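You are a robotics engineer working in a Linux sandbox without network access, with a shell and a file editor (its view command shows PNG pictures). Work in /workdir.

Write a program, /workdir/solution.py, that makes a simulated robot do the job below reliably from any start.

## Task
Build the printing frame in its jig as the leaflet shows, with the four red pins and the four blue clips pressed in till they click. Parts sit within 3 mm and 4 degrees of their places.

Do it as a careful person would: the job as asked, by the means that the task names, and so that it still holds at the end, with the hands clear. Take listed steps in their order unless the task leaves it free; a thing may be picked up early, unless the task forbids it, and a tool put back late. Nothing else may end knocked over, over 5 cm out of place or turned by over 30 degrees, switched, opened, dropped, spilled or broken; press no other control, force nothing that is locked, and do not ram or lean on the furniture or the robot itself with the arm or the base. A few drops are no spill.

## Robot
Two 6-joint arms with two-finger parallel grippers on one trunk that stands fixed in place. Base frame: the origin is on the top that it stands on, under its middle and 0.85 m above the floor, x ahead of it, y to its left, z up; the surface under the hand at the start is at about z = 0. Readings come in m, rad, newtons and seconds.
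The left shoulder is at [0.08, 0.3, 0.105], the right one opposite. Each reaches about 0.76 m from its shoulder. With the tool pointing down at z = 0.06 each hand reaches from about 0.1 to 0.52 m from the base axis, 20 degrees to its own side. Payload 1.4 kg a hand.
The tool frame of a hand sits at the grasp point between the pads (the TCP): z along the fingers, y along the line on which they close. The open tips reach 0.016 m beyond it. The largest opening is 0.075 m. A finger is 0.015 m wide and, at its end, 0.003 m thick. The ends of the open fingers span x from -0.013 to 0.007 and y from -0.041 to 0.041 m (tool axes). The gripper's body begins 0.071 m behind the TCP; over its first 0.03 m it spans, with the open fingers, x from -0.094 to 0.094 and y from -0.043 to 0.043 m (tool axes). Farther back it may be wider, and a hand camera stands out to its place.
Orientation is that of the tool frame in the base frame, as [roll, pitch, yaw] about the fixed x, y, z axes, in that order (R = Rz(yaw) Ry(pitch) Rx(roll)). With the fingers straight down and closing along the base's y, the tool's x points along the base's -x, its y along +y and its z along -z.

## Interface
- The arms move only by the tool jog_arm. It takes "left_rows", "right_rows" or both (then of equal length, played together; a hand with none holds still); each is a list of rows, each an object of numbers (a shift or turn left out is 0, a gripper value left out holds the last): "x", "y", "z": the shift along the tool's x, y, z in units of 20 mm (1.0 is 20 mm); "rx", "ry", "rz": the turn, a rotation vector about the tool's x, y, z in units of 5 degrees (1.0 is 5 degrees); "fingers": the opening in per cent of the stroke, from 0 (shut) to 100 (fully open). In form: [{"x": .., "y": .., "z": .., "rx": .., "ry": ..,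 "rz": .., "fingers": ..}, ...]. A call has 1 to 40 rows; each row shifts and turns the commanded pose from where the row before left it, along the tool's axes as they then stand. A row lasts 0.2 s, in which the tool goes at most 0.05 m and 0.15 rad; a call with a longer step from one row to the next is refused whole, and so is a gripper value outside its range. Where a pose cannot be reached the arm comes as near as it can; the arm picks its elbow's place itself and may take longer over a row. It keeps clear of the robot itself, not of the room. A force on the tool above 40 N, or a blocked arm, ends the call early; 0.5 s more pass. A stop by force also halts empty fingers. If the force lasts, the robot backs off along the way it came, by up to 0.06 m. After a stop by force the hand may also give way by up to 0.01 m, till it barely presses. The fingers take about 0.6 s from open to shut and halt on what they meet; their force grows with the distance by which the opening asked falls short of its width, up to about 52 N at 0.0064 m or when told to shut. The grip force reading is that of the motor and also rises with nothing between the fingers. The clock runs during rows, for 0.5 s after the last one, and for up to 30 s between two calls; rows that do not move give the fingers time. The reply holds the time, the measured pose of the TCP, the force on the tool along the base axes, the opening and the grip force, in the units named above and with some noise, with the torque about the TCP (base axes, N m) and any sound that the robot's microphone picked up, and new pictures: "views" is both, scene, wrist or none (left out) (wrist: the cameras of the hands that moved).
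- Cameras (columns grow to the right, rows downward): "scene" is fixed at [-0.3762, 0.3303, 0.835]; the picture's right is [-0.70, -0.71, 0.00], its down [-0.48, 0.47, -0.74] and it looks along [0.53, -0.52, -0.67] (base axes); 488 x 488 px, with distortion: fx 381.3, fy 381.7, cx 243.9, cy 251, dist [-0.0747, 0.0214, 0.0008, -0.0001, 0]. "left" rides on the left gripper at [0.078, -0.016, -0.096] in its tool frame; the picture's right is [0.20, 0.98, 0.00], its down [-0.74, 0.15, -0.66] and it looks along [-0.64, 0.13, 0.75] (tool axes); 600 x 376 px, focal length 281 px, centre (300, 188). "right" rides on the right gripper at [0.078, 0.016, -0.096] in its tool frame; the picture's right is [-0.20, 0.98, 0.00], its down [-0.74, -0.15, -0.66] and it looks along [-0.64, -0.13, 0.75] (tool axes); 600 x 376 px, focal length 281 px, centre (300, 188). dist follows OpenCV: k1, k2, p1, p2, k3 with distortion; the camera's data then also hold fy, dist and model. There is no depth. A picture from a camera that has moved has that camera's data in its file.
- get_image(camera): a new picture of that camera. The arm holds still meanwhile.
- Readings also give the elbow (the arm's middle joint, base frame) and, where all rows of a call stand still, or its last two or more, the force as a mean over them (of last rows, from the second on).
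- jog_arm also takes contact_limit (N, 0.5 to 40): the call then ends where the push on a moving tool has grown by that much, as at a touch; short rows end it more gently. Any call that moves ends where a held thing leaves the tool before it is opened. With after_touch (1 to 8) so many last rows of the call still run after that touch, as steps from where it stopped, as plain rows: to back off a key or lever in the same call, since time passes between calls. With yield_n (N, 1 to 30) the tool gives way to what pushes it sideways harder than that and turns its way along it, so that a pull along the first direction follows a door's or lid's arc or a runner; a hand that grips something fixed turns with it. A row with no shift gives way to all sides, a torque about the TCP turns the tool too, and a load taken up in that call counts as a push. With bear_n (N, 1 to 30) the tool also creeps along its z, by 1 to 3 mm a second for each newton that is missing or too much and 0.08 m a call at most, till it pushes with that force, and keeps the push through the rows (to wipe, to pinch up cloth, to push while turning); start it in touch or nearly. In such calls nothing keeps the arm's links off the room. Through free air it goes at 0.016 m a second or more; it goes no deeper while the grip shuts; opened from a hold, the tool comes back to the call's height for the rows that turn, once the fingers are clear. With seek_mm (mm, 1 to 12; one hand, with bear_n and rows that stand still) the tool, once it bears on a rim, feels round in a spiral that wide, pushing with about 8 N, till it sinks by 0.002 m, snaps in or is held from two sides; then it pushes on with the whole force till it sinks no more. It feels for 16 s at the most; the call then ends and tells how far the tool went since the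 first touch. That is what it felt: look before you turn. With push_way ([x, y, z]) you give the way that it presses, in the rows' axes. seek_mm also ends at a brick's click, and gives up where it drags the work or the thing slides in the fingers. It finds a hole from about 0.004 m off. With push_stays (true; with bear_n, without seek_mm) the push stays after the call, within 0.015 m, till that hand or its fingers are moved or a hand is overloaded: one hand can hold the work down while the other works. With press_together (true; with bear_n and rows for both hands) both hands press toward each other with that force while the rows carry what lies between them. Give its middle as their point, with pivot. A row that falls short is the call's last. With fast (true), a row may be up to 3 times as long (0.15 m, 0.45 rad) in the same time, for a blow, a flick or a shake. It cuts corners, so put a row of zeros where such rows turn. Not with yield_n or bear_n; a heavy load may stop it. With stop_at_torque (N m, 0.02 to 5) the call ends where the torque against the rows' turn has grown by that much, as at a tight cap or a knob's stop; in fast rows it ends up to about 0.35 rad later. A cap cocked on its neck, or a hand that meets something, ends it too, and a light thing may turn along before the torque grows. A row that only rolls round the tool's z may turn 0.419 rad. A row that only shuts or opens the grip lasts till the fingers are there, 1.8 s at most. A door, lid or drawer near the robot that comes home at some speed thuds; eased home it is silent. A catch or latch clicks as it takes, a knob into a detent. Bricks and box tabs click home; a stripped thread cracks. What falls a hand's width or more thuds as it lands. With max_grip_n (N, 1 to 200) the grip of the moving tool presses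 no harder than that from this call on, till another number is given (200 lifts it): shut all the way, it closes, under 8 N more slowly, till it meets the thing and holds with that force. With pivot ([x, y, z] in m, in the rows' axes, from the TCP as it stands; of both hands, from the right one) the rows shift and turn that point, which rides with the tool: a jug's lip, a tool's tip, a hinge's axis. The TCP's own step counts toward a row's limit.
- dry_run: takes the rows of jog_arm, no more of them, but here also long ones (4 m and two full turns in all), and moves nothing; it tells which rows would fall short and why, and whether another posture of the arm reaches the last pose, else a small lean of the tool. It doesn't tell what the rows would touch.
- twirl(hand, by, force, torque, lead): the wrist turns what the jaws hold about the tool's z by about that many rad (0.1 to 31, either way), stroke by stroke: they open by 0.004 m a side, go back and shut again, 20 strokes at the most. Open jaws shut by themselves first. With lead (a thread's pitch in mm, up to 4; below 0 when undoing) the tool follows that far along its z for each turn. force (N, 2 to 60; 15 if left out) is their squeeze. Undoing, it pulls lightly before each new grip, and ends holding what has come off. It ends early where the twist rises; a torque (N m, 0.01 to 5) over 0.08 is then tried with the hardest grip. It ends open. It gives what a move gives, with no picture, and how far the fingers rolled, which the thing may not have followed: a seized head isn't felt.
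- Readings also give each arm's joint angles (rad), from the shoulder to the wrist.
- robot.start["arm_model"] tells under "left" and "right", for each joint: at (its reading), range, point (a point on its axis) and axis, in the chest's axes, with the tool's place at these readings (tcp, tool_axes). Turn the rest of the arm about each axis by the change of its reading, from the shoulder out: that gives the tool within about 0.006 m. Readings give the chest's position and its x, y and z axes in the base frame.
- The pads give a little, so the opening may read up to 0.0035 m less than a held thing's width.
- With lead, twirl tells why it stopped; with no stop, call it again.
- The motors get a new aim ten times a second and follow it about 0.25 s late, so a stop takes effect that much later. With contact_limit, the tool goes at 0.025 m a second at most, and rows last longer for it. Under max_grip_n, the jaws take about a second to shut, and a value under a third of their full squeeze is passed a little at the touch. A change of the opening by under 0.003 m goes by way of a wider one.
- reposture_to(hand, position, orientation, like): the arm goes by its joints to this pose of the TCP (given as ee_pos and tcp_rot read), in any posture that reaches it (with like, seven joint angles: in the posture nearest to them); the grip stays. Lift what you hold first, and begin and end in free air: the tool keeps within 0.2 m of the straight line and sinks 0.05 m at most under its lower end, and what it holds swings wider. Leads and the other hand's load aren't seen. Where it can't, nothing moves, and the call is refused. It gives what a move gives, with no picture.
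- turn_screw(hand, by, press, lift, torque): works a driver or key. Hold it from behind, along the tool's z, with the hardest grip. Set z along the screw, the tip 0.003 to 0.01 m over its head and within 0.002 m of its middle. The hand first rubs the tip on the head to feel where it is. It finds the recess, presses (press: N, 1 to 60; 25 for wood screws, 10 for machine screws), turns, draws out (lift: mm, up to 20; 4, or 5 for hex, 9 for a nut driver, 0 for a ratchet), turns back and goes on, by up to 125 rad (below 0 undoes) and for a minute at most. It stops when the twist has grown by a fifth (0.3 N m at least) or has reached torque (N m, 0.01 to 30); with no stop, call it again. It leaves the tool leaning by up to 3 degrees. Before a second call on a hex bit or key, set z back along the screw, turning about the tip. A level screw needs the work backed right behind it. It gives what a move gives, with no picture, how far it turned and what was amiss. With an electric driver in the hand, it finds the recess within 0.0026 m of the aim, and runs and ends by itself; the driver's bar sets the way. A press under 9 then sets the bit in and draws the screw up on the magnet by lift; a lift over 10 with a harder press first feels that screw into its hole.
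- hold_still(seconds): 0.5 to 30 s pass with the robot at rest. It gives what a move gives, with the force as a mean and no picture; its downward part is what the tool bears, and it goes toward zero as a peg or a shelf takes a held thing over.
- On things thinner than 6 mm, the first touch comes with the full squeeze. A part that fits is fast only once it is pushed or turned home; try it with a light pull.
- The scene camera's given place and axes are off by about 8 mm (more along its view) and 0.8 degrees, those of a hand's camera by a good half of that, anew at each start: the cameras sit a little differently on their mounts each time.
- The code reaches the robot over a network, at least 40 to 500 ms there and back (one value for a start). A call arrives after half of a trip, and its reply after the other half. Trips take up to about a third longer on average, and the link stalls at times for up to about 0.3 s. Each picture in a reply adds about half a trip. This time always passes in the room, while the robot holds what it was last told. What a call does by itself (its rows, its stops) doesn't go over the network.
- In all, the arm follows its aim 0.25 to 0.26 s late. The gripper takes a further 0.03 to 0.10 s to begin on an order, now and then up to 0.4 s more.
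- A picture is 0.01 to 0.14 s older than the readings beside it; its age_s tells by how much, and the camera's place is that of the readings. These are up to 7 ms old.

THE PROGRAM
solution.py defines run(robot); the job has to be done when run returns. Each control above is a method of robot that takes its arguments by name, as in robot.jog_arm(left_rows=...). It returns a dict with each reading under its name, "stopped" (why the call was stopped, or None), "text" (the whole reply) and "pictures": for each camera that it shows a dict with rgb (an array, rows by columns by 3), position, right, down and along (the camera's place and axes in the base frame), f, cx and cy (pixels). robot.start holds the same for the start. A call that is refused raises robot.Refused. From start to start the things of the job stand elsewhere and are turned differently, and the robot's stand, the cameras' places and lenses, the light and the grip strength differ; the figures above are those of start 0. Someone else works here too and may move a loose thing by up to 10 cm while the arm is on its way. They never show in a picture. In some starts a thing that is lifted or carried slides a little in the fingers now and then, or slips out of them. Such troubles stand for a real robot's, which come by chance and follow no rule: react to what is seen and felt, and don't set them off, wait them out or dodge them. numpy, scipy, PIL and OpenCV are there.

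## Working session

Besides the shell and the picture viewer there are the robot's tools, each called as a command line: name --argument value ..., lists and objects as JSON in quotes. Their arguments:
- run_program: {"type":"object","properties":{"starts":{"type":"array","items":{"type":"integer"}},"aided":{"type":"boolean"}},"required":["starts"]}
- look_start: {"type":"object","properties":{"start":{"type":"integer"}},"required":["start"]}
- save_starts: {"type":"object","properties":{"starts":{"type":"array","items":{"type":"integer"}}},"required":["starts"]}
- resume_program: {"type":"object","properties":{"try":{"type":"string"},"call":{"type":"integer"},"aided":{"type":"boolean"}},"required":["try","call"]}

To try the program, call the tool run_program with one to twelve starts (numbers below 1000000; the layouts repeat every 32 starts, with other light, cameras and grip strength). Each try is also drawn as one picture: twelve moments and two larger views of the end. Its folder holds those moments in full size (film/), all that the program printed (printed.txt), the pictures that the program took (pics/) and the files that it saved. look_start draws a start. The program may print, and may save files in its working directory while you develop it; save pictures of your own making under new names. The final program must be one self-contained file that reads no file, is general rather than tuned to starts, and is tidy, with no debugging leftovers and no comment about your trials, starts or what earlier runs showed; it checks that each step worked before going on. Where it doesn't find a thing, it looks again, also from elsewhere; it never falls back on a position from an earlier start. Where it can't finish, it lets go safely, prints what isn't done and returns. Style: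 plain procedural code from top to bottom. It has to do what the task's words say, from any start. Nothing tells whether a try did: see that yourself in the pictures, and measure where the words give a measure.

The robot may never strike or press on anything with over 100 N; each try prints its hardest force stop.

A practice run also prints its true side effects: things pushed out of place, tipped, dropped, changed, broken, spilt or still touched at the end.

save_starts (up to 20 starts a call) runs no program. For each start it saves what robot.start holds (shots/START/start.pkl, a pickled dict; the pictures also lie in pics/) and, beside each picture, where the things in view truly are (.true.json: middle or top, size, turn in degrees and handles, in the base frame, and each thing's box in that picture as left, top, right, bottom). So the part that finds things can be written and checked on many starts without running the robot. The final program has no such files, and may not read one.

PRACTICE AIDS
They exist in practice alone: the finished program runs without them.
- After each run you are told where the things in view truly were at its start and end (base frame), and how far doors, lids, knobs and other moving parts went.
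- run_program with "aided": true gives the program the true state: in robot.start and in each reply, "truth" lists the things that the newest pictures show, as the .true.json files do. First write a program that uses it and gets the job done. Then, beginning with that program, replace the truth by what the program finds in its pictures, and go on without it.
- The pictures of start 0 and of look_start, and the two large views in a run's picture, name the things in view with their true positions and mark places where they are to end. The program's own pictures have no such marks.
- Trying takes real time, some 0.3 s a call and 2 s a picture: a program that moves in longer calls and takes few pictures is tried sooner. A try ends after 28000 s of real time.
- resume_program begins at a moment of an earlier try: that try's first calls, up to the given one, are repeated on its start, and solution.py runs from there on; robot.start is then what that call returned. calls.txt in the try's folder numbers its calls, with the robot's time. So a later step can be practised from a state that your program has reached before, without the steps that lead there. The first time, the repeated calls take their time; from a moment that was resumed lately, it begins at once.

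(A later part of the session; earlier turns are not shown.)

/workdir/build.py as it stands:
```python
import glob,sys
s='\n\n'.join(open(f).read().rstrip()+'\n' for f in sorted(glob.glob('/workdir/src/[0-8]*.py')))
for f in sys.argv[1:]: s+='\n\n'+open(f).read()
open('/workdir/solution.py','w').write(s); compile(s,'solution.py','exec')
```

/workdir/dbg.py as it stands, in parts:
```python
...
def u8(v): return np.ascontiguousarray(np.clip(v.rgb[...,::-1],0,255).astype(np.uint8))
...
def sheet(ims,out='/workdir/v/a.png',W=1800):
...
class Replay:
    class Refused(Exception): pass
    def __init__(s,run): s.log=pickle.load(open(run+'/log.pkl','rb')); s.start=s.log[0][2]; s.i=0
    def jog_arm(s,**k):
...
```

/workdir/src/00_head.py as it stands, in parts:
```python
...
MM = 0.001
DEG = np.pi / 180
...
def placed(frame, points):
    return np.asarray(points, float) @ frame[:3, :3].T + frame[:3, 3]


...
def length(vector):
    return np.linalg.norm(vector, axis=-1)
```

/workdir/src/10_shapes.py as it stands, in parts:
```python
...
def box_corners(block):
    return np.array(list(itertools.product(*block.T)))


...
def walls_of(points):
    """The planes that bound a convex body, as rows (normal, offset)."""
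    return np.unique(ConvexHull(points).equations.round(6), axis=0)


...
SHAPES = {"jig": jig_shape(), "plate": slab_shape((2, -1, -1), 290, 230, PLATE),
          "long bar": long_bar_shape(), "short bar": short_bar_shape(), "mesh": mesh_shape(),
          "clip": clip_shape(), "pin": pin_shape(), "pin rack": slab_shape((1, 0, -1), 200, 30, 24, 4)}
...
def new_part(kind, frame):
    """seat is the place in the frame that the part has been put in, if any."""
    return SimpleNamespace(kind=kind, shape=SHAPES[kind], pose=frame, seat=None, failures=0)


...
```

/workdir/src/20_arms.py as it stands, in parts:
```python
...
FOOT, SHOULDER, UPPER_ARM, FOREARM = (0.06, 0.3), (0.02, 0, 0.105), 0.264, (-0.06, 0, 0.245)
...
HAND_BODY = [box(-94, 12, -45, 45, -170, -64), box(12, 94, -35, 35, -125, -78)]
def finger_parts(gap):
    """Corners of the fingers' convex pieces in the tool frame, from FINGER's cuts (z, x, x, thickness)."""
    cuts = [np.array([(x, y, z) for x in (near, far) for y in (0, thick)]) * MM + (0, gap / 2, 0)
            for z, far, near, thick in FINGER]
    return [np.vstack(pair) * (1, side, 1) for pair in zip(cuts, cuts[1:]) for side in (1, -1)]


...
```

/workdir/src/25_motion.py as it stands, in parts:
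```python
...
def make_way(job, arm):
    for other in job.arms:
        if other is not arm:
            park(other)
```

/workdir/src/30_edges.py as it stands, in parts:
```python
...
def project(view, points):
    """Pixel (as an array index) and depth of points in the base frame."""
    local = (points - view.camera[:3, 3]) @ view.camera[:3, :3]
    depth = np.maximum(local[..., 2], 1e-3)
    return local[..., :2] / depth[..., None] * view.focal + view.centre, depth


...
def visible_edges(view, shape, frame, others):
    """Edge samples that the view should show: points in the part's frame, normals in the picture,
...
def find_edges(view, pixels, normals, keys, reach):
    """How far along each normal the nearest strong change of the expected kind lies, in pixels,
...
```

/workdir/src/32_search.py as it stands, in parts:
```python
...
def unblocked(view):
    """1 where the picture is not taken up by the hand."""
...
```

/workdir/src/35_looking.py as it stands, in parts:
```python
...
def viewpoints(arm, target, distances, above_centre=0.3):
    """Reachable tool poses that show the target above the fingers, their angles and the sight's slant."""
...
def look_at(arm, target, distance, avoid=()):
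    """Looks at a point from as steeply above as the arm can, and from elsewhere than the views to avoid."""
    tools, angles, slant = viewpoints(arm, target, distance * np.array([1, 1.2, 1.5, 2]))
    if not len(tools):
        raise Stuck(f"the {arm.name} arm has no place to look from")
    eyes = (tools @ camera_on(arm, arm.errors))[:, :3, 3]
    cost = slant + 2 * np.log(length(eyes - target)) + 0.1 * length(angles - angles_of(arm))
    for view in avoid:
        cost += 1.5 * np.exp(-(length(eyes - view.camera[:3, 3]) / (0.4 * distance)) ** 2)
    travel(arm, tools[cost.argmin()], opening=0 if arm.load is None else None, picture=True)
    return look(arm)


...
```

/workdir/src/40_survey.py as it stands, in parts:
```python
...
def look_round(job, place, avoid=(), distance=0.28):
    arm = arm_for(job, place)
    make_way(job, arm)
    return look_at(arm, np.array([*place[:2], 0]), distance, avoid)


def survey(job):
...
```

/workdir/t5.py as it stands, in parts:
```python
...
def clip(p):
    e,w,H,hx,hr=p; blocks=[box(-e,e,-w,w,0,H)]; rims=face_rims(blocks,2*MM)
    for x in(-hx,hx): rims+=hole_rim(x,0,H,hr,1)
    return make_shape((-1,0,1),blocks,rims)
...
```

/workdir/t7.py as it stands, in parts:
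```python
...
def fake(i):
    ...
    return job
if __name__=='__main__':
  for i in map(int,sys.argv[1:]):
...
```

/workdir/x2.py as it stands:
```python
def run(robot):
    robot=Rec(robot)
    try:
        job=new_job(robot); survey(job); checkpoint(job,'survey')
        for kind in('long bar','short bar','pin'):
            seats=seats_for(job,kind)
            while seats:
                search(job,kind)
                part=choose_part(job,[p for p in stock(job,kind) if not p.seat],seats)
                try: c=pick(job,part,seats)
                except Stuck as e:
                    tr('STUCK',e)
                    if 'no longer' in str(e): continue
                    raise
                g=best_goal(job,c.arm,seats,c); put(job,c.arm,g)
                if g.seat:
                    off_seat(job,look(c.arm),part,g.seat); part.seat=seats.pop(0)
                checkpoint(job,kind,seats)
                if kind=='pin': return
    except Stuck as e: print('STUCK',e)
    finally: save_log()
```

run_program --starts '[0,2,12]'

```text
start 0: the program ran to its end; ended at 100 s after 19 calls; force stops 0; side effects: none; picture: runs/011_start0/film.png
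truly, at the start (base frame, m): long frame bar middle [0.211, -0.46, 0.024], turned -90.0 degrees; short frame bar middle [0.314, -0.593, 0.02], turned 93.0 degrees; long frame bar middle [0.263, -0.46, 0.024], turned 90.0 degrees; short frame bar middle [0.415, -0.419, 0.02], turned 0.0 degrees; yellow mesh panel middle [0.427, 0.145, 0.016], turned -90.0 degrees; red corner pin middle [0.515, 0.01, 0.017], turned -23.0 degrees; blue mesh clip middle [0.056, -0.473, 0.005], turned 9.0 degrees; red corner pin middle [0.226, 0.195, 0.017], turned 17.0 degrees; blue mesh clip middle [0.566, -0.559, 0.006], turned 61.0 degrees; red corner pin middle [0.327, 0.112, 0.025], turned 28.0 degrees; blue mesh clip middle [0.413, -0.52, 0.013], turned -63.0 degrees; red corner pin middle [0.243, 0.229, 0.017], turned -179.0 degrees; blue mesh clip middle [0.433, -0.609, 0.011], turned -122.0 degrees; mesh panel board middle [0.387, 0.145, 0.016], turned -90.0 degrees; front panel of the first station middle [0.127, -0.782, 0.0], its own corners [[0.088, -0.624, 0.0], [0.084, -0.925, 0.0], [0.19, -0.949, 0.0], [0.202, -0.63, 0.0]], 100% lying open; sample screen middle [0.425, 0.47, 0.013], turned -90.0 degrees
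truly, at the end (base frame, m): long frame bar middle [0.211, -0.46, 0.024], turned -90.0 degrees; short frame bar middle [0.314, -0.593, 0.02], turned 93.0 degrees; long frame bar middle [0.263, -0.46, 0.024], turned 90.0 degrees; short frame bar middle [0.415, -0.419, 0.02], turned 0.0 degrees; yellow mesh panel middle [0.427, 0.145, 0.016], turned -90.0 degrees; red corner pin middle [0.515, 0.01, 0.017], turned -23.0 degrees; blue mesh clip middle [0.056, -0.473, 0.005], turned 9.0 degrees; blue mesh clip middle [0.566, -0.559, 0.006], turned 61.0 degrees; blue mesh clip middle [0.413, -0.52, 0.013], turned -63.0 degrees; red corner pin middle [0.243, 0.229, 0.017], turned -179.0 degrees; blue mesh clip middle [0.433, -0.609, 0.011], turned -122.0 degrees; small squeegee middle [0.237, 0.47, 0.034], turned -90.0 degrees; front panel of the first station middle [0.127, -0.782, 0.0], its own corners [[0.088, -0.624, 0.0], [0.084, -0.925, 0.0], [0.19, -0.949, 0.0], [0.202, -0.63, 0.0]], 100% lying open; frame bar board middle [0.351, -0.46, 0.004], turned -90.0 degrees; first near register stop middle [-0.107, -0.796, -0.007], slid to 0.0 (shut -0.04, open 0.04); sample screen middle [0.425, 0.47, 0.013], turned -90.0 degrees
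truly, parts that move: first near register stop slides from -40 (shut) to 40 (open) mm: 0 at the start, 0 to 0 on the way, 0 at the end
STUCK the right arm has no place to look from

start 2: the program ran to its end; ended at 99 s after 20 calls; force stops 0; side effects: none; picture: runs/011_start2/film.png
truly, at the start (base frame, m): long frame bar middle [0.16, -0.514, 0.02], turned 88.0 degrees; short frame bar middle [0.403, -0.34, 0.02], turned -2.0 degrees; long frame bar middle [0.263, -0.46, 0.024], turned 90.0 degrees; short frame bar middle [0.486, -0.424, 0.02], turned 7.0 degrees; yellow mesh panel middle [0.416, 0.156, 0.016], turned 77.0 degrees; red corner pin middle [0.244, 0.108, 0.017], turned -157.0 degrees; blue mesh clip middle [0.481, -0.6, 0.012], turned 74.0 degrees; red corner pin middle [0.273, 0.263, 0.025], turned 26.0 degrees; blue mesh clip middle [0.416, -0.608, 0.01], turned -159.0 degrees; red corner pin middle [0.219, 0.148, 0.017], turned -3.0 degrees; blue mesh clip middle [0.314, -0.607, 0.011], turned 109.0 degrees; red corner pin middle [0.268, 0.208, 0.026], turned 66.0 degrees; blue mesh clip middle [0.525, -0.502, 0.012], turned -120.0 degrees; mesh panel board middle [0.387, 0.145, 0.016], turned -90.0 degrees; front panel of the first station middle [0.127, -0.782, 0.0], its own corners [[0.088, -0.624, 0.0], [0.084, -0.925, 0.0], [0.19, -0.949, 0.0], [0.202, -0.63, 0.0]], 100% lying open; sample screen middle [0.425, 0.47, 0.013], turned -90.0 degrees
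truly, at the end (base frame, m): long frame bar middle [0.16, -0.514, 0.02], turned 88.0 degrees; short frame bar middle [0.403, -0.34, 0.02], turned -2.0 degrees; long frame bar middle [0.263, -0.46, 0.024], turned 90.0 degrees; short frame bar middle [0.486, -0.424, 0.02], turned 7.0 degrees; yellow mesh panel middle [0.416, 0.156, 0.016], turned 77.0 degrees; red corner pin middle [0.244, 0.108, 0.017], turned -157.0 degrees; blue mesh clip middle [0.481, -0.6, 0.012], turned 74.0 degrees; red corner pin middle [0.273, 0.263, 0.025], turned 26.0 degrees; blue mesh clip middle [0.416, -0.608, 0.01], turned -159.0 degrees; red corner pin middle [0.219, 0.148, 0.017], turned -3.0 degrees; blue mesh clip middle [0.314, -0.607, 0.011], turned 109.0 degrees; red corner pin middle [0.268, 0.208, 0.026], turned 66.0 degrees; blue mesh clip middle [0.525, -0.502, 0.012], turned -120.0 degrees; small squeegee middle [0.237, 0.47, 0.034], turned -90.0 degrees; front panel of the first station middle [0.127, -0.782, 0.0], its own corners [[0.088, -0.624, 0.0], [0.084, -0.925, 0.0], [0.19, -0.949, 0.0], [0.202, -0.63, 0.0]], 100% lying open; frame bar board middle [0.351, -0.46, 0.004], turned -90.0 degrees
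STUCK the right arm has no place to look from

start 12: the program ran to its end; ended at 97 s after 19 calls; force stops 0; side effects: none; picture: runs/011_start12/film.png
truly, at the start (base frame, m): long frame bar middle [0.209, -0.467, 0.024], turned -89.0 degrees; short frame bar middle [0.41, -0.358, 0.02], turned -179.0 degrees; long frame bar middle [0.26, -0.466, 0.024], turned 91.0 degrees; short frame bar middle [0.412, -0.422, 0.02], turned 1.0 degrees; yellow mesh panel middle [0.427, 0.145, 0.016], turned -90.0 degrees; red corner pin middle [0.489, -0.049, 0.017], turned 62.0 degrees; blue mesh clip middle [0.458, -0.626, 0.01], turned -107.0 degrees; red corner pin middle [0.179, 0.093, 0.017], turned -131.0 degrees; blue mesh clip middle [0.372, -0.556, 0.013], turned 47.0 degrees; red corner pin middle [0.21, 0.154, 0.017], turned -52.0 degrees; blue mesh clip middle [0.078, -0.456, 0.005], turned -98.0 degrees; red corner pin middle [0.311, 0.153, 0.025], turned -98.0 degrees; blue mesh clip middle [0.512, -0.556, 0.013], turned 154.0 degrees; mesh panel board middle [0.387, 0.145, 0.016], turned -90.0 degrees; front panel of the first station middle [0.127, -0.782, 0.0], its own corners [[0.088, -0.624, 0.0], [0.084, -0.925, 0.0], [0.19, -0.949, 0.0], [0.202, -0.63, 0.0]], 100% lying open; sample screen middle [0.425, 0.47, 0.013], turned -90.0 degrees
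truly, at the end (base frame, m): long frame bar middle [0.209, -0.467, 0.024], turned -89.0 degrees; short frame bar middle [0.41, -0.358, 0.02], turned -179.0 degrees; long frame bar middle [0.26, -0.466, 0.024], turned 91.0 degrees; short frame bar middle [0.412, -0.422, 0.02], turned 1.0 degrees; yellow mesh panel middle [0.427, 0.145, 0.016], turned -90.0 degrees; red corner pin middle [0.489, -0.049, 0.017], turned 62.0 degrees; blue mesh clip middle [0.458, -0.626, 0.01], turned -107.0 degrees; blue mesh clip middle [0.372, -0.556, 0.013], turned 47.0 degrees; blue mesh clip middle [0.078, -0.456, 0.005], turned -98.0 degrees; red corner pin middle [0.311, 0.153, 0.025], turned -98.0 degrees; blue mesh clip middle [0.512, -0.556, 0.013], turned 154.0 degrees; small squeegee middle [0.237, 0.47, 0.034], turned -90.0 degrees; front panel of the first station middle [0.127, -0.782, 0.0], its own corners [[0.088, -0.624, 0.0], [0.084, -0.925, 0.0], [0.19, -0.949, 0.0], [0.202, -0.63, 0.0]], 100% lying open; first near wing screw middle [-0.112, -0.796, 0.025], turned to 0.0 degrees (shut 0.0, open 180.0); frame bar board middle [0.348, -0.464, 0.004], turned -89.0 degrees; first near register stop middle [-0.107, -0.796, -0.007], slid to 0.0 (shut -0.04, open 0.04)
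truly, parts that move: first near wing screw turns from 0 (shut) to 180 (open) degrees: 0 at the start, 0 to 0 on the way, 0 at the end; first near register stop slides from -40 (shut) to 40 (open) mm: 0 at the start, 0 to 0 on the way, 0 at the end
STUCK the right arm has no place to look from
```

```bash
cd /workdir && export OMP_NUM_THREADS=1 && cat runs/011_start0/trace.txt | cut -c1-170 | head -40; cat > t8.py <<'E'
from t7 import *
job=fake(0); arm=job.arms[0]; arm.gap=0
for x in np.arange(.7,0,-.08):
    o=[]
    for y in np.arange(.05,-.85,-.1):
        t,a,s=viewpoints(arm,np.array([x,y,0]),.28*np.array([.75,1,1.2,1.5,2])); o.append('%4d/%2d'%(len(t),s.min()/DEG if len(s) else 0))
    print('%.2f'%x,*o)
E
python3 t8.py
```

```text
1 6s   drive l 22 err 2.3 3.3 2.3 | -1.1 0.6 0.0 dq 2 1 10 -1 18 1 bias -0 -0 -0 0 -0 -3 way +-+-++
2 12s   drive r 29 err -1.8 1.5 1.0 | 0.2 -0.3 0.3 dq -4 8 -2 0 -4 -1 bias 0 -0 0 -0 0 0 way +-++++
2 12s   jig 2 q1.00/110 -5.4 -1.3 -9.4 | 1.5 1.3 4.8
4 26s   drive r 38 err -1.1 -0.4 -0.4 | -0.3 0.2 -0.4 dq 9 5 1 7 -4 8 bias -9 -5 -1 -7 4 -8 way +-+---
4 26s   jig 4 q1.00/149 -13.3 -23.4 -2.9 | 0.7 4.2 -0.3
5 33s   drive r 28 err -1.7 3.1 -0.3 | -0.0 -0.3 -0.0 dq -0 -11 8 5 5 -1 bias -8 6 -9 -12 -0 -7 way -+-+++
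5 33s   jig 5 q0.90/150 -3.4 0.3 -0.8 | -0.5 0.3 -0.1
6 42s   drive r 38 err 1.0 2.7 -0.3 | -0.3 -0.1 0.0 dq 5 7 -7 -4 -5 3 bias -13 -1 -2 -7 6 -10 way +-+--+
6 42s   jig 6 q0.98/116 -6.1 -0.4 -0.6 | -0.4 1.0 -0.4
7 48s   drive r 18 err -3.1 -0.7 0.4 | -0.1 -0.6 -0.3 dq -4 0 -1 -11 -1 -10 bias -9 -1 -1 4 7 -1 way -+-++-
7 48s   jig 7 q0.99/145 -0.5 0.8 -0.3 | -0.2 0.0 -0.1
8 52s   drive r 14 err 3.0 -1.5 -0.6 | 0.0 0.2 0.1 dq 1 -10 9 5 2 2 bias -11 8 -9 -1 5 -3 way --+-++
8 52s   jig 8 q0.99/119 0.2 0.4 -0.9 | 0.0 0.1 -0.0
9 56s   drive r 15 err -1.2 3.7 1.2 | 0.1 0.5 0.7 dq -12 8 -7 -6 8 0 bias 1 1 -3 5 -3 -3 way ++-+-+
9 56s   jig 9 q0.99/141 -0.4 -1.0 0.5 | -0.4 0.1 0.1
11 66s   drive r 33 err -0.1 1.8 -0.2 | -0.0 0.2 -0.3 dq 8 -5 5 4 -6 4 bias -7 5 -8 1 2 -7 way --+-+-
11 66s   jig 11 q0.99/132 -2.4 1.1 -1.1 | -0.0 0.3 0.0
12 73s   drive r 16 err -1.1 0.2 -0.1 | -0.3 -0.0 -0.5 dq -2 3 -4 -1 4 -9 bias -5 2 -4 4 -2 2 way -+--++
12 73s   jig 12 q0.99/137 0.3 -1.0 0.3 | -0.0 -0.2 -0.1
12 73s errors -0 0 2 2 -13 -0 / -0 3 3 -56 11 42 / 2 2 -3 6 2 1 /
13 79s   drive r 19 err -0.4 -0.1 0.2 | 0.1 0.1 0.6 dq -1 -2 5 -3 3 9 bias -4 5 -10 7 -4 -8 way ++---+
14 82s   drive r 12 err 0.9 -1.5 -1.7 | -0.0 -0.0 -0.7 dq 1 -5 -1 4 -1 -10 bias -5 9 -10 2 -4 3 way ---++-
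15 85s   drive r 8 err -2.4 -1.7 2.2 | 0.6 0.1 0.9 dq -4 4 5 4 5 9 bias -1 6 -15 -2 -9 -7 way -+---+
16 88s   drive r 9 err -0.1 0.6 2.8 | -0.3 0.0 -0.6 dq 1 2 8 -15 -0 -8 bias -2 5 -23 13 -9 1 way -+-+--
17 91s   drive r 12 err -0.8 1.4 -1.8 | 0.2 -0.1 0.2 dq -2 9 -18 12 -3 -0 bias -1 -5 -5 0 -5 1 way --+++-
18 95s   drive r 15 err -0.6 1.7 -1.6 | -0.5 0.1 -0.2 dq -9 -0 -4 -2 3 -10 bias 8 -5 -0 4 -8 10 way +-+-++
19 100s   drive r 20 err -0.2 -3.6 2.6 | 0.9 -0.3 0.3 dq 7 0 7 7 -5 7 bias 1 -5 -8 -2 -2 3 way -+---+
0.70   53/45   57/29   76/29   85/29  107/14  106/29  101/29   87/29   54/45
0.62  106/29  135/14  147/14  168/14  174/14  163/14  160/14  127/29   89/29
0.54  160/14  183/14  214/ 0  227/ 0  231/ 0  220/ 0  202/14  184/14  130/29
0.46  211/ 0  232/ 0  256/ 0  250/ 0  250/ 0  250/ 0  233/ 0  213/14  168/14
0.38  227/ 0  244/ 0  222/ 0  208/ 0  202/ 0  228/ 0  251/ 0  238/ 0  199/ 0
0.30  202/ 0  204/ 0  169/ 0  104/ 0  105/ 0  170/ 0  229/ 0  255/ 0  219/ 0
0.22  148/ 0  136/ 0   66/ 0   19/14   19/14   69/ 0  188/ 0  236/ 0  243/ 0
0.14   79/ 0   62/ 0   14/14    0/ 0    0/ 0   18/14  134/ 0  230/ 0  243/ 0
0.06   34/14   20/14    8/14    0/ 0    0/ 0   10/14   96/ 0  230/ 0  240/ 0
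```

```bash
cd /workdir && python3 - <<'E'
p='src/40_survey.py'; s=open(p).read()
s=s.replace('''    make_way(job, arm)
    return look_at(arm, np.array([*place[:2], 0]), distance, avoid)''','''    make_way(job, arm)
    foot = np.array(FOOT) * (1, arm.side)
    place = foot + (place - foot) * max(1, 0.21 / length(place - foot))
    return look_at(arm, np.array([*place, 0]), distance, avoid)''')
open(p,'w').write(s)
p='src/35_looking.py'; s=open(p).read()
s=s.replace("distance * np.array([1, 1.2, 1.5, 2])","distance * np.array([0.75, 1, 1.2, 1.5, 2])")
s=s.replace("cost = slant + 2 * np.log(length(eyes - target)) +","cost = slant + 2 * np.abs(np.log(length(eyes - target) / distance)) +")
open(p,'w').write(s)
E
python3 build.py devrun.py x2.py
```

```text
(no output)
```

run_program --starts '[0,12]' --aided true

```text
start 0: the program ran to its end; ended at 230 s after 43 calls; force stops 0; side effects: fr long0 is still touched; picture: runs/012_start0/film.png
truly, at the start (base frame, m): long frame bar middle [0.211, -0.46, 0.024], turned -90.0 degrees; short frame bar middle [0.314, -0.593, 0.02], turned 93.0 degrees; long frame bar middle [0.263, -0.46, 0.024], turned 90.0 degrees; short frame bar middle [0.415, -0.419, 0.02], turned 0.0 degrees; yellow mesh panel middle [0.427, 0.145, 0.016], turned -90.0 degrees; red corner pin middle [0.515, 0.01, 0.017], turned -23.0 degrees; blue mesh clip middle [0.056, -0.473, 0.005], turned 9.0 degrees; red corner pin middle [0.226, 0.195, 0.017], turned 17.0 degrees; blue mesh clip middle [0.566, -0.559, 0.006], turned 61.0 degrees; red corner pin middle [0.327, 0.112, 0.025], turned 28.0 degrees; blue mesh clip middle [0.413, -0.52, 0.013], turned -63.0 degrees; red corner pin middle [0.243, 0.229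, 0.017], turned -179.0 degrees; blue mesh clip middle [0.433, -0.609, 0.011], turned -122.0 degrees; mesh panel board middle [0.387, 0.145, 0.016], turned -90.0 degrees; front panel of the first station middle [0.127, -0.782, 0.0], its own corners [[0.088, -0.624, 0.0], [0.084, -0.925, 0.0], [0.19, -0.949, 0.0], [0.202, -0.63, 0.0]], 100% lying open; sample screen middle [0.425, 0.47, 0.013], turned -90.0 degrees
truly, at the end (base frame, m): long frame bar middle [0.212, -0.46, 0.056], turned -90.0 degrees; short frame bar middle [0.314, -0.593, 0.02], turned 93.0 degrees; long frame bar middle [0.263, -0.46, 0.024], turned 90.0 degrees; short frame bar middle [0.415, -0.419, 0.02], turned 0.0 degrees; yellow mesh panel middle [0.427, 0.145, 0.016], turned -90.0 degrees; red corner pin middle [0.515, 0.01, 0.017], turned -23.0 degrees; blue mesh clip middle [0.056, -0.473, 0.005], turned 9.0 degrees; blue mesh clip middle [0.566, -0.559, 0.006], turned 61.0 degrees; blue mesh clip middle [0.413, -0.52, 0.013], turned -63.0 degrees; red corner pin middle [0.243, 0.229, 0.017], turned -179.0 degrees; blue mesh clip middle [0.433, -0.609, 0.011], turned -122.0 degrees; frame bar board middle [0.351, -0.46, 0.004], turned -90.0 degrees; small squeegee middle [0.237, 0.47, 0.034], turned -90.0 degrees; frame jig middle [0.312, -0.15, 0.013], turned -90.0 degrees; front panel of the first station middle [0.127, -0.782, 0.0], its own corners [[0.088, -0.624, 0.0], [0.084, -0.925, 0.0], [0.19, -0.949, 0.0], [0.202, -0.63, 0.0]], 100% lying open; sample screen middle [0.425, 0.47, 0.013], turned -90.0 degrees
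STUCK the long bar is not seen in the fingers

start 12: the program ran to its end; ended at 628 s after 97 calls; force stops 0; side effects: fr long1 is still touched; picture: runs/012_start12/film.png
truly, at the start (base frame, m): long frame bar middle [0.209, -0.467, 0.024], turned -89.0 degrees; short frame bar middle [0.41, -0.358, 0.02], turned -179.0 degrees; long frame bar middle [0.26, -0.466, 0.024], turned 91.0 degrees; short frame bar middle [0.412, -0.422, 0.02], turned 1.0 degrees; yellow mesh panel middle [0.427, 0.145, 0.016], turned -90.0 degrees; red corner pin middle [0.489, -0.049, 0.017], turned 62.0 degrees; blue mesh clip middle [0.458, -0.626, 0.01], turned -107.0 degrees; red corner pin middle [0.179, 0.093, 0.017], turned -131.0 degrees; blue mesh clip middle [0.372, -0.556, 0.013], turned 47.0 degrees; red corner pin middle [0.21, 0.154, 0.017], turned -52.0 degrees; blue mesh clip middle [0.078, -0.456, 0.005], turned -98.0 degrees; red corner pin middle [0.311, 0.153, 0.025], turned -98.0 degrees; blue mesh clip middle [0.512, -0.556, 0.013], turned 154.0 degrees; mesh panel board middle [0.387, 0.145, 0.016], turned -90.0 degrees; front panel of the first station middle [0.127, -0.782, 0.0], its own corners [[0.088, -0.624, 0.0], [0.084, -0.925, 0.0], [0.19, -0.949, 0.0], [0.202, -0.63, 0.0]], 100% lying open; sample screen middle [0.425, 0.47, 0.013], turned -90.0 degrees
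truly, at the end (base frame, m): long frame bar middle [0.209, -0.467, 0.024], turned -89.0 degrees; short frame bar middle [0.41, -0.358, 0.02], turned -179.0 degrees; long frame bar middle [0.253, -0.466, 0.056], turned 92.0 degrees; short frame bar middle [0.412, -0.422, 0.02], turned 1.0 degrees; yellow mesh panel middle [0.427, 0.145, 0.016], turned -90.0 degrees; red corner pin middle [0.489, -0.049, 0.017], turned 62.0 degrees; blue mesh clip middle [0.458, -0.626, 0.01], turned -107.0 degrees; red corner pin middle [0.179, 0.093, 0.017], turned -131.0 degrees; blue mesh clip middle [0.372, -0.556, 0.013], turned 47.0 degrees; red corner pin middle [0.21, 0.154, 0.017], turned -52.0 degrees; blue mesh clip middle [0.078, -0.456, 0.005], turned -98.0 degrees; red corner pin middle [0.311, 0.153, 0.025], turned -98.0 degrees; blue mesh clip middle [0.512, -0.556, 0.013], turned 154.0 degrees; frame bar board middle [0.348, -0.464, 0.004], turned -89.0 degrees; small squeegee middle [0.237, 0.47, 0.034], turned -90.0 degrees; middle panel of the first station middle [0.29, -0.797, 0.0], its own corners [[0.25, -0.641, 0.0], [0.247, -0.94, 0.0], [0.351, -0.96, 0.0], [0.364, -0.65, 0.0]], 100% lying open
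truly, parts that move: first near wing screw turns from 0 (shut) to 180 (open) degrees: 0 at the start, 0 to 0 on the way, 0 at the end; first near register stop slides from -40 (shut) to 40 (open) mm: 0 at the start, 0 to 0 on the way, 0 at the end
STUCK the long bar is not seen in the fingers
```

```bash
cd /workdir && export OMP_NUM_THREADS=1 && grep -v drive runs/012_start0/trace.txt | tail -22 | cut -c1-170; tail -12 runs/012_start0/trace.txt | grep drive; echo; grep -v 'drive\|jig [0-9]' runs/012_start12/trace.txt | cut -c1-170
cat > sv.py <<'E'
# python3 sv.py run pic[,pic..] [scale] : overlays of the fits made in these pictures
from dbg import *
def load(run): return pickle.load(open(run+'/log.pkl','rb'))
def view_of(run,L,n,f=None):
    e=[e for e in L if e[0]=='view' and e[1]==n][0]; d=e[3]
    fs=glob.glob(run+'/pics/*_%s.png'%e[2]); off=min(x[1] for x in L if x[0]=='call')-1
    p=run+'/pics/%03d_%s.png'%(n,e[2])
    import os
    if not os.path.exists(p): p=run+'/pics/%03d_%s.png'%(n-off,e[2])
    v=SimpleNamespace(rgb=cv2.imread(p)[...,::-1].copy(),keyed={},hand_doubt=1.5*MM,n=n,**d)
    v.hand=[walls_of(q) for q in finger_parts(v.gap)+[box_corners(HAND_BODY[0])]]
    grey=np.median(v.rgb[cv2.erode(1-unblocked(v),np.ones((41,41)))>.9]+3.0,axis=0); v.rgb=np.float32(v.rgb*np.clip(grey.mean()/grey,.85,1.15))
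    if f: v.tool,v.camera=f['tool'],f['camera']
    return v
def oth(f): return [new_part(k,p) for k,p in f['others']]
def overlay(run,L,n,s=2,which='pose'):
    v=view_of(run,L,n); im=cv2.resize(u8(v),None,fx=s,fy=s,interpolation=cv2.INTER_CUBIC)
    for e in L:
        if e[0]=='fit' and e[1]==n:
            f=e[3]; v.tool,v.camera=f['tool'],f['camera']; p,nn,k=visible_edges(v,SHAPES[f['kind']],f[which],oth(f))
            if not len(p): continue
            px,_=project(v,placed(f[which],p)); m,t,_=find_edges(v,px,nn,k,2)
            for a,mm,tt in zip(px,m,t):
                c=(0,255,0) if tt>.5 and abs(mm)<.9 else (255,0,255) if tt>.5 else (255,255,0)
                cv2.circle(im,tuple(((a+.5)*s*16-8).astype(int)),18,c,-1,cv2.LINE_AA,4)
    cv2.putText(im,run[5:]+' '+str(n),(5,20),0,.6,(255,255,255)); return im
if __name__=='__main__':
    ims=[]; s=1.5; which='pose'; a=sys.argv[1:]
    if a[0][0]=='-': s=float(a[0][1:]); a=a[1:]
    if a[0]=='guess': which='guess'; a=a[1:]
    for run,ns in zip(a[::2],a[1::2]):
        run=glob.glob('runs/*'+run)[0]; L=load(run); ims+=[overlay(run,L,int(n),s,which) for n in ns.split(',')]
    sheet(ims,W=int(min(len(ims),max(1,1800//int(600*s)))*600*s))
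E
```

```text
32 180s   jig 32 q0.98/154 -0.6 0.3 0.1 | 0.2 0.0 -0.1
32 180s errors 8 1 -1 2 -16 0 / 14 8 -8 4 -21 81 / 2 -2 3 6 1 2 /
37 202s found jig 323 -147 12 yaw 90 tilt 0
37 202s found long bar 224 -458 23 yaw -90 tilt 0
37 202s found long bar 274 -421 22 yaw 90 tilt 2
37 202s found short bar 326 -591 19 yaw 93 tilt 1
37 202s found short bar 427 -416 20 yaw 0 tilt 0
37 202s found pin 524 13 17 yaw 0 tilt 0
37 202s found pin 234 200 14 yaw 0 tilt 0
37 202s found pin 252 234 14 yaw 0 tilt 0
37 202s found mesh 436 148 14 yaw 90 tilt 0
37 202s found clip 446 -606 10 yaw 58 tilt 10
37 202s found clip 578 -555 7 yaw 61 tilt 2
37 202s found clip 68 -470 4 yaw 9 tilt 0
37 202s found clip 425 -517 13 yaw 117 tilt 2
37 202s found pin rack 295 148 18 yaw 90 tilt 0
37 202s CHECKPOINT survey
37 202s plan long bar 224 -458 23 tilt 0 right cost 0.7 g 0 tooltilt 0 open 46 1
39 222s   fit long bar pic 39 q0.81/200 0.4 -0.5 -0.2 | -1.4 0.0 0.1
39 222s plan long bar 223 -458 23 tilt 2 right cost 0.8 g 0 tooltilt 2 open 46 1
43 230s   fit long bar pic 43 q0.56/98 -0.8 0.0 1.1 | -2.0 0.7 -0.2
43 230s STUCK the long bar is not seen in the fingers
38 218s   drive l 13 err 3.3 -0.8 -1.0 | 0.1 0.1 0.3 dq -4 -10 8 4 -0 2 bias -9 14 -25 0 -9 -2 way +-+-++
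39 222s   drive r 13 err -0.1 0.7 0.3 | 0.2 -0.4 -0.4 dq 7 -1 1 -4 -7 -1 bias 3 2 -10 3 -1 8 way -++--+
40 225s   drive r 9 err -0.6 0.5 -1.4 | -0.1 -0.1 0.4 dq -1 -2 -4 4 1 5 bias 4 5 -6 -0 -2 3 way -++---
41 226s   drive r 2 err 0.1 0.4 0.4 | 0.1 0.1 -0.0 dq 1 4 -2 0 -0 1 bias 2 2 -3 -1 -1 2 way +++---
43 230s   drive r 7 err 1.0 -1.0 3.9 | 0.5 0.2 -0.3 dq 2 7 10 -8 -4 -3 bias 0 -6 -14 8 3 3 way +--+-+

12 71s errors -0 -0 0 0 -11 -0 / -0 -1 2 -23 15 -74 / 2 -2 -7 2 3 0 /
33 182s errors 2 -1 1 1 -14 0 / 1 2 -0 -10 9 9 / -5 0 -0 8 -3 -0 /
39 208s found long bar 265 -466 23 yaw 91 tilt 0
39 208s found short bar 417 -422 19 yaw 1 tilt 0
39 208s found short bar 213 -498 17 yaw -89 tilt 2
39 208s found pin 183 92 17 yaw 0 tilt 0
39 208s found pin 493 -49 17 yaw 0 tilt 0
39 208s found pin 214 154 16 yaw 0 tilt 0
39 208s found pin 315 153 22 yaw 0 tilt 0
39 208s found mesh 431 145 15 yaw 90 tilt 0
39 208s found clip 464 -627 6 yaw 73 tilt 8
39 208s found clip 377 -556 10 yaw 47 tilt 1
39 208s found clip 518 -557 12 yaw 154 tilt 0
39 208s found clip 82 -457 3 yaw 82 tilt 1
39 208s found pin rack 291 144 19 yaw 90 tilt 0
39 208s CHECKPOINT survey
53 331s plan long bar 265 -466 23 tilt 0 right cost 1.4 g 40 tooltilt 10 open 46 1
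55 345s   fit long bar pic 55 q0.00/0 0.0 0.0 0.0 | 0.0 0.0 0.0
55 345s STUCK the long bar is no longer where it was
88 602s plan long bar 264 -488 43 tilt 6 right cost 1.5 g 40 tooltilt 12 open 46 1
90 616s   fit long bar pic 90 q0.62/169 2.7 -1.2 -13.2 | -1.7 0.5 0.1
90 616s plan long bar 266 -485 29 tilt 8 right cost 1.4 g 40 tooltilt 13 open 46 1
91 618s   fit long bar pic 91 q0.61/170 -0.2 0.5 -2.0 | -0.0 -0.2 0.0
91 618s plan long bar 266 -485 27 tilt 8 right cost 1.4 g 40 tooltilt 13 open 46 1
97 628s   fit long bar pic 97 q0.49/94 8.4 -3.3 3.6 | -8.3 -7.0 -2.0
97 628s STUCK the long bar is not seen in the fingers
```

```bash
cd /workdir && export OMP_NUM_THREADS=1 && python3 sv.py 012_start0 39,43 012_start12 55,90,17,18
```

```text
[ WARN:0@0.349] global loadsave.cpp:275 findDecoder imread_('runs/012_start0/pics/039_right.png'): can't open/read file: check file path/integrity
Traceback (most recent call last):
  File "/workdir/sv.py", line 32, in <module>
    run=glob.glob('runs/*'+run)[0]; L=load(run); ims+=[overlay(run,L,int(n),s,which) for n in ns.split(',')]
                                                       ~~~~~~~^^^^^^^^^^^^^^^^^^^^^^
  File "/workdir/sv.py", line 17, in overlay
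    v=view_of(run,L,n); im=cv2.resize(u8(v),None,fx=s,fy=s,interpolation=cv2.INTER_CUBIC)
  File "/workdir/sv.py", line 10, in view_of
    v=SimpleNamespace(rgb=cv2.imread(p)[...,::-1].copy(),keyed={},hand_doubt=1.5*MM,n=n,**d)
                          ~~~~~~~~~~~~~^^^^^^^^^^
TypeError: 'NoneType' object is not subscriptable
```

View /workdir/v/a.png

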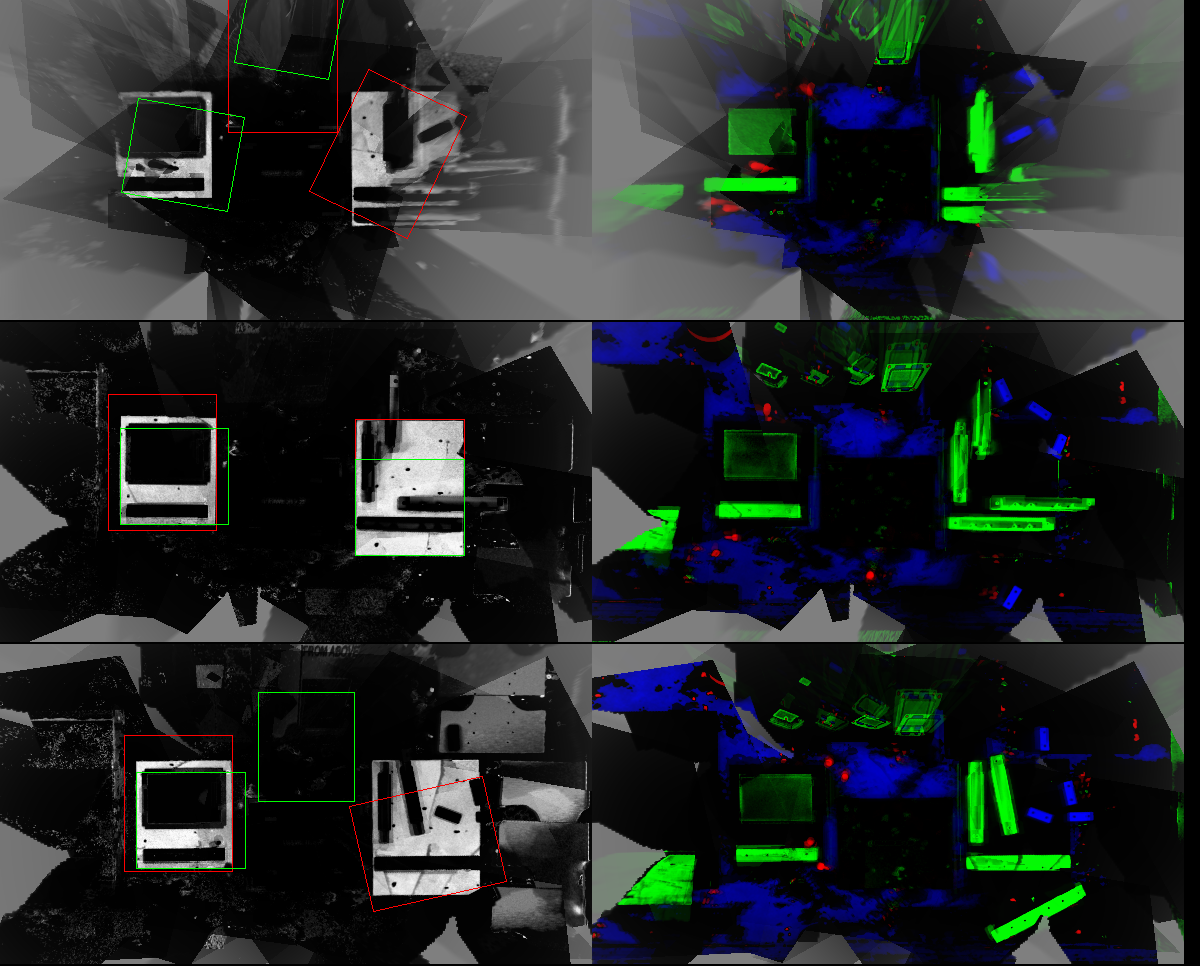

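```bash
cd /workdir && ls runs/012_start0/pics/*.png | xargs -n1 basename | tr '\n' ' '; ls runs/012_start12/pics/*.png | wc -l; ls runs/012_start0
```

```text
000_left.png 000_right.png 000_scene.png 003_right.png 007_right.png 008_right.png 010_right.png 012_right.png 014_right.png 015_right.png 017_right.png 018_right.png 022_right.png 023_right.png 025_right.png 026_right.png 028_right.png 029_right.png 031_right.png 034_right.png 039_left.png 042_left.png 043_left.png 045_left.png 047_left.png 048_left.png 050_left.png 051_left.png 053_left.png 054_left.png 056_left.png 057_left.png 058_left.png 062_right.png 066_right.png 76
calls.txt
ck_37.pkl
film
film.png
log.pkl
pics
printed.txt
solution.py
trace.txt
```

```bash
cd /workdir && export OMP_NUM_THREADS=1 && python3 - <<'E'
s=open('sv.py').read()
i=s.index("    fs=glob.glob"); j=s.index("    v=SimpleNamespace")
s=s[:i]+'''    fs=sorted(glob.glob(run+'/pics/*.png'),key=lambda f:int(f.split('/')[-1].split('_')[0])); ns=[x[1] for x in L if x[0]=='call' and x[3].get('views')=='wrist']
    p=fs[ns.index(n)-len(ns)]
'''+s[j:]
open('sv.py','w').write(s)
E
python3 sv.py 012_start0 39,43 012_start12 55,90,17,18
```

```text
(no output)
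```

View /workdir/v/a.png

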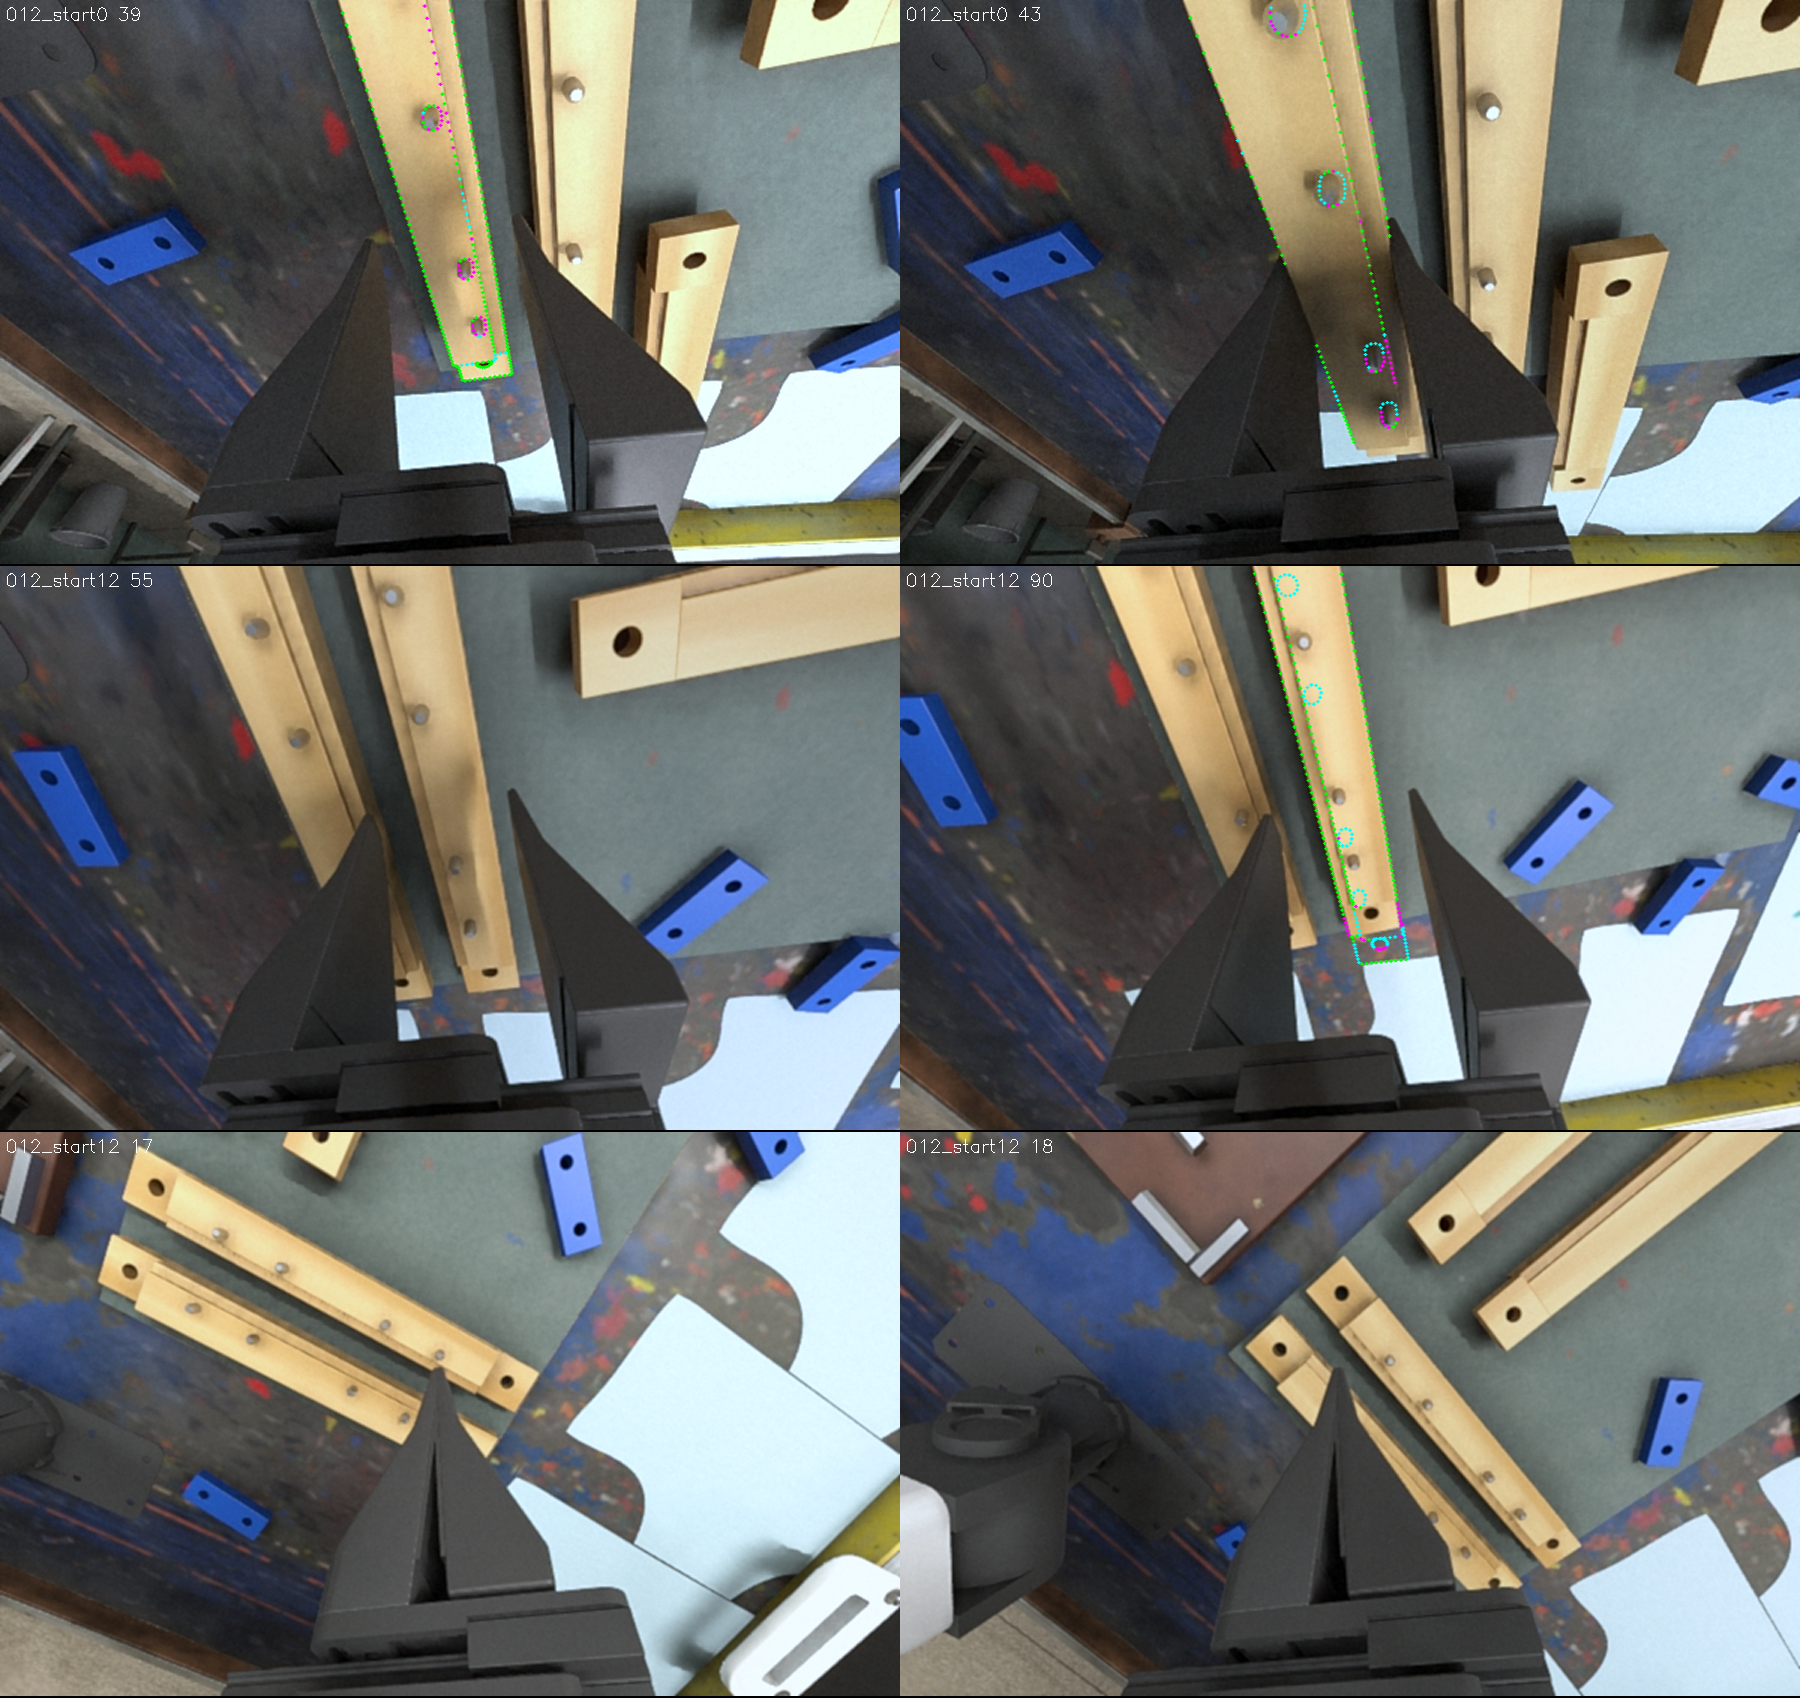

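```bash
cd /workdir && export OMP_NUM_THREADS=1 && cat > t9.py <<'E'
from sv import *
run='runs/012_start0'; L=load(run); v=view_of(run,L,43); a=u8(v)
run='runs/012_start12'; L=load(run); b=u8(view_of(run,L,55))
z=lambda im,x0,y0,x1,y1,s=4: cv2.resize(im[y0:y1,x0:x1],None,fx=s,fy=s,interpolation=cv2.INTER_CUBIC)
def chroma(im):
    f=cv2.GaussianBlur(im.astype(np.float32),(0,0),.6); c=(f[...,2]-f[...,0])/(f.sum(2)/3+10)
    return cv2.cvtColor(np.uint8(np.clip(c*300+40,0,255)),cv2.COLOR_GRAY2BGR)
sheet([z(a,190,0,440,320,3.5),z(chroma(a),190,0,440,320,3.5)],W=1750)
f=[e[3] for e in L if e[0]=='fit' and e[1]==55][0]; print([(k,p[:3,3].round(3)) for k,p in f['others'] if 'bar' in k])
E
python3 t9.py
```

```text
[('short bar', array([ 0.417, -0.422,  0.007])), ('short bar', array([ 0.213, -0.498,  0.005])), ('long bar', array([ 0.266, -0.488,  0.027]))]
```

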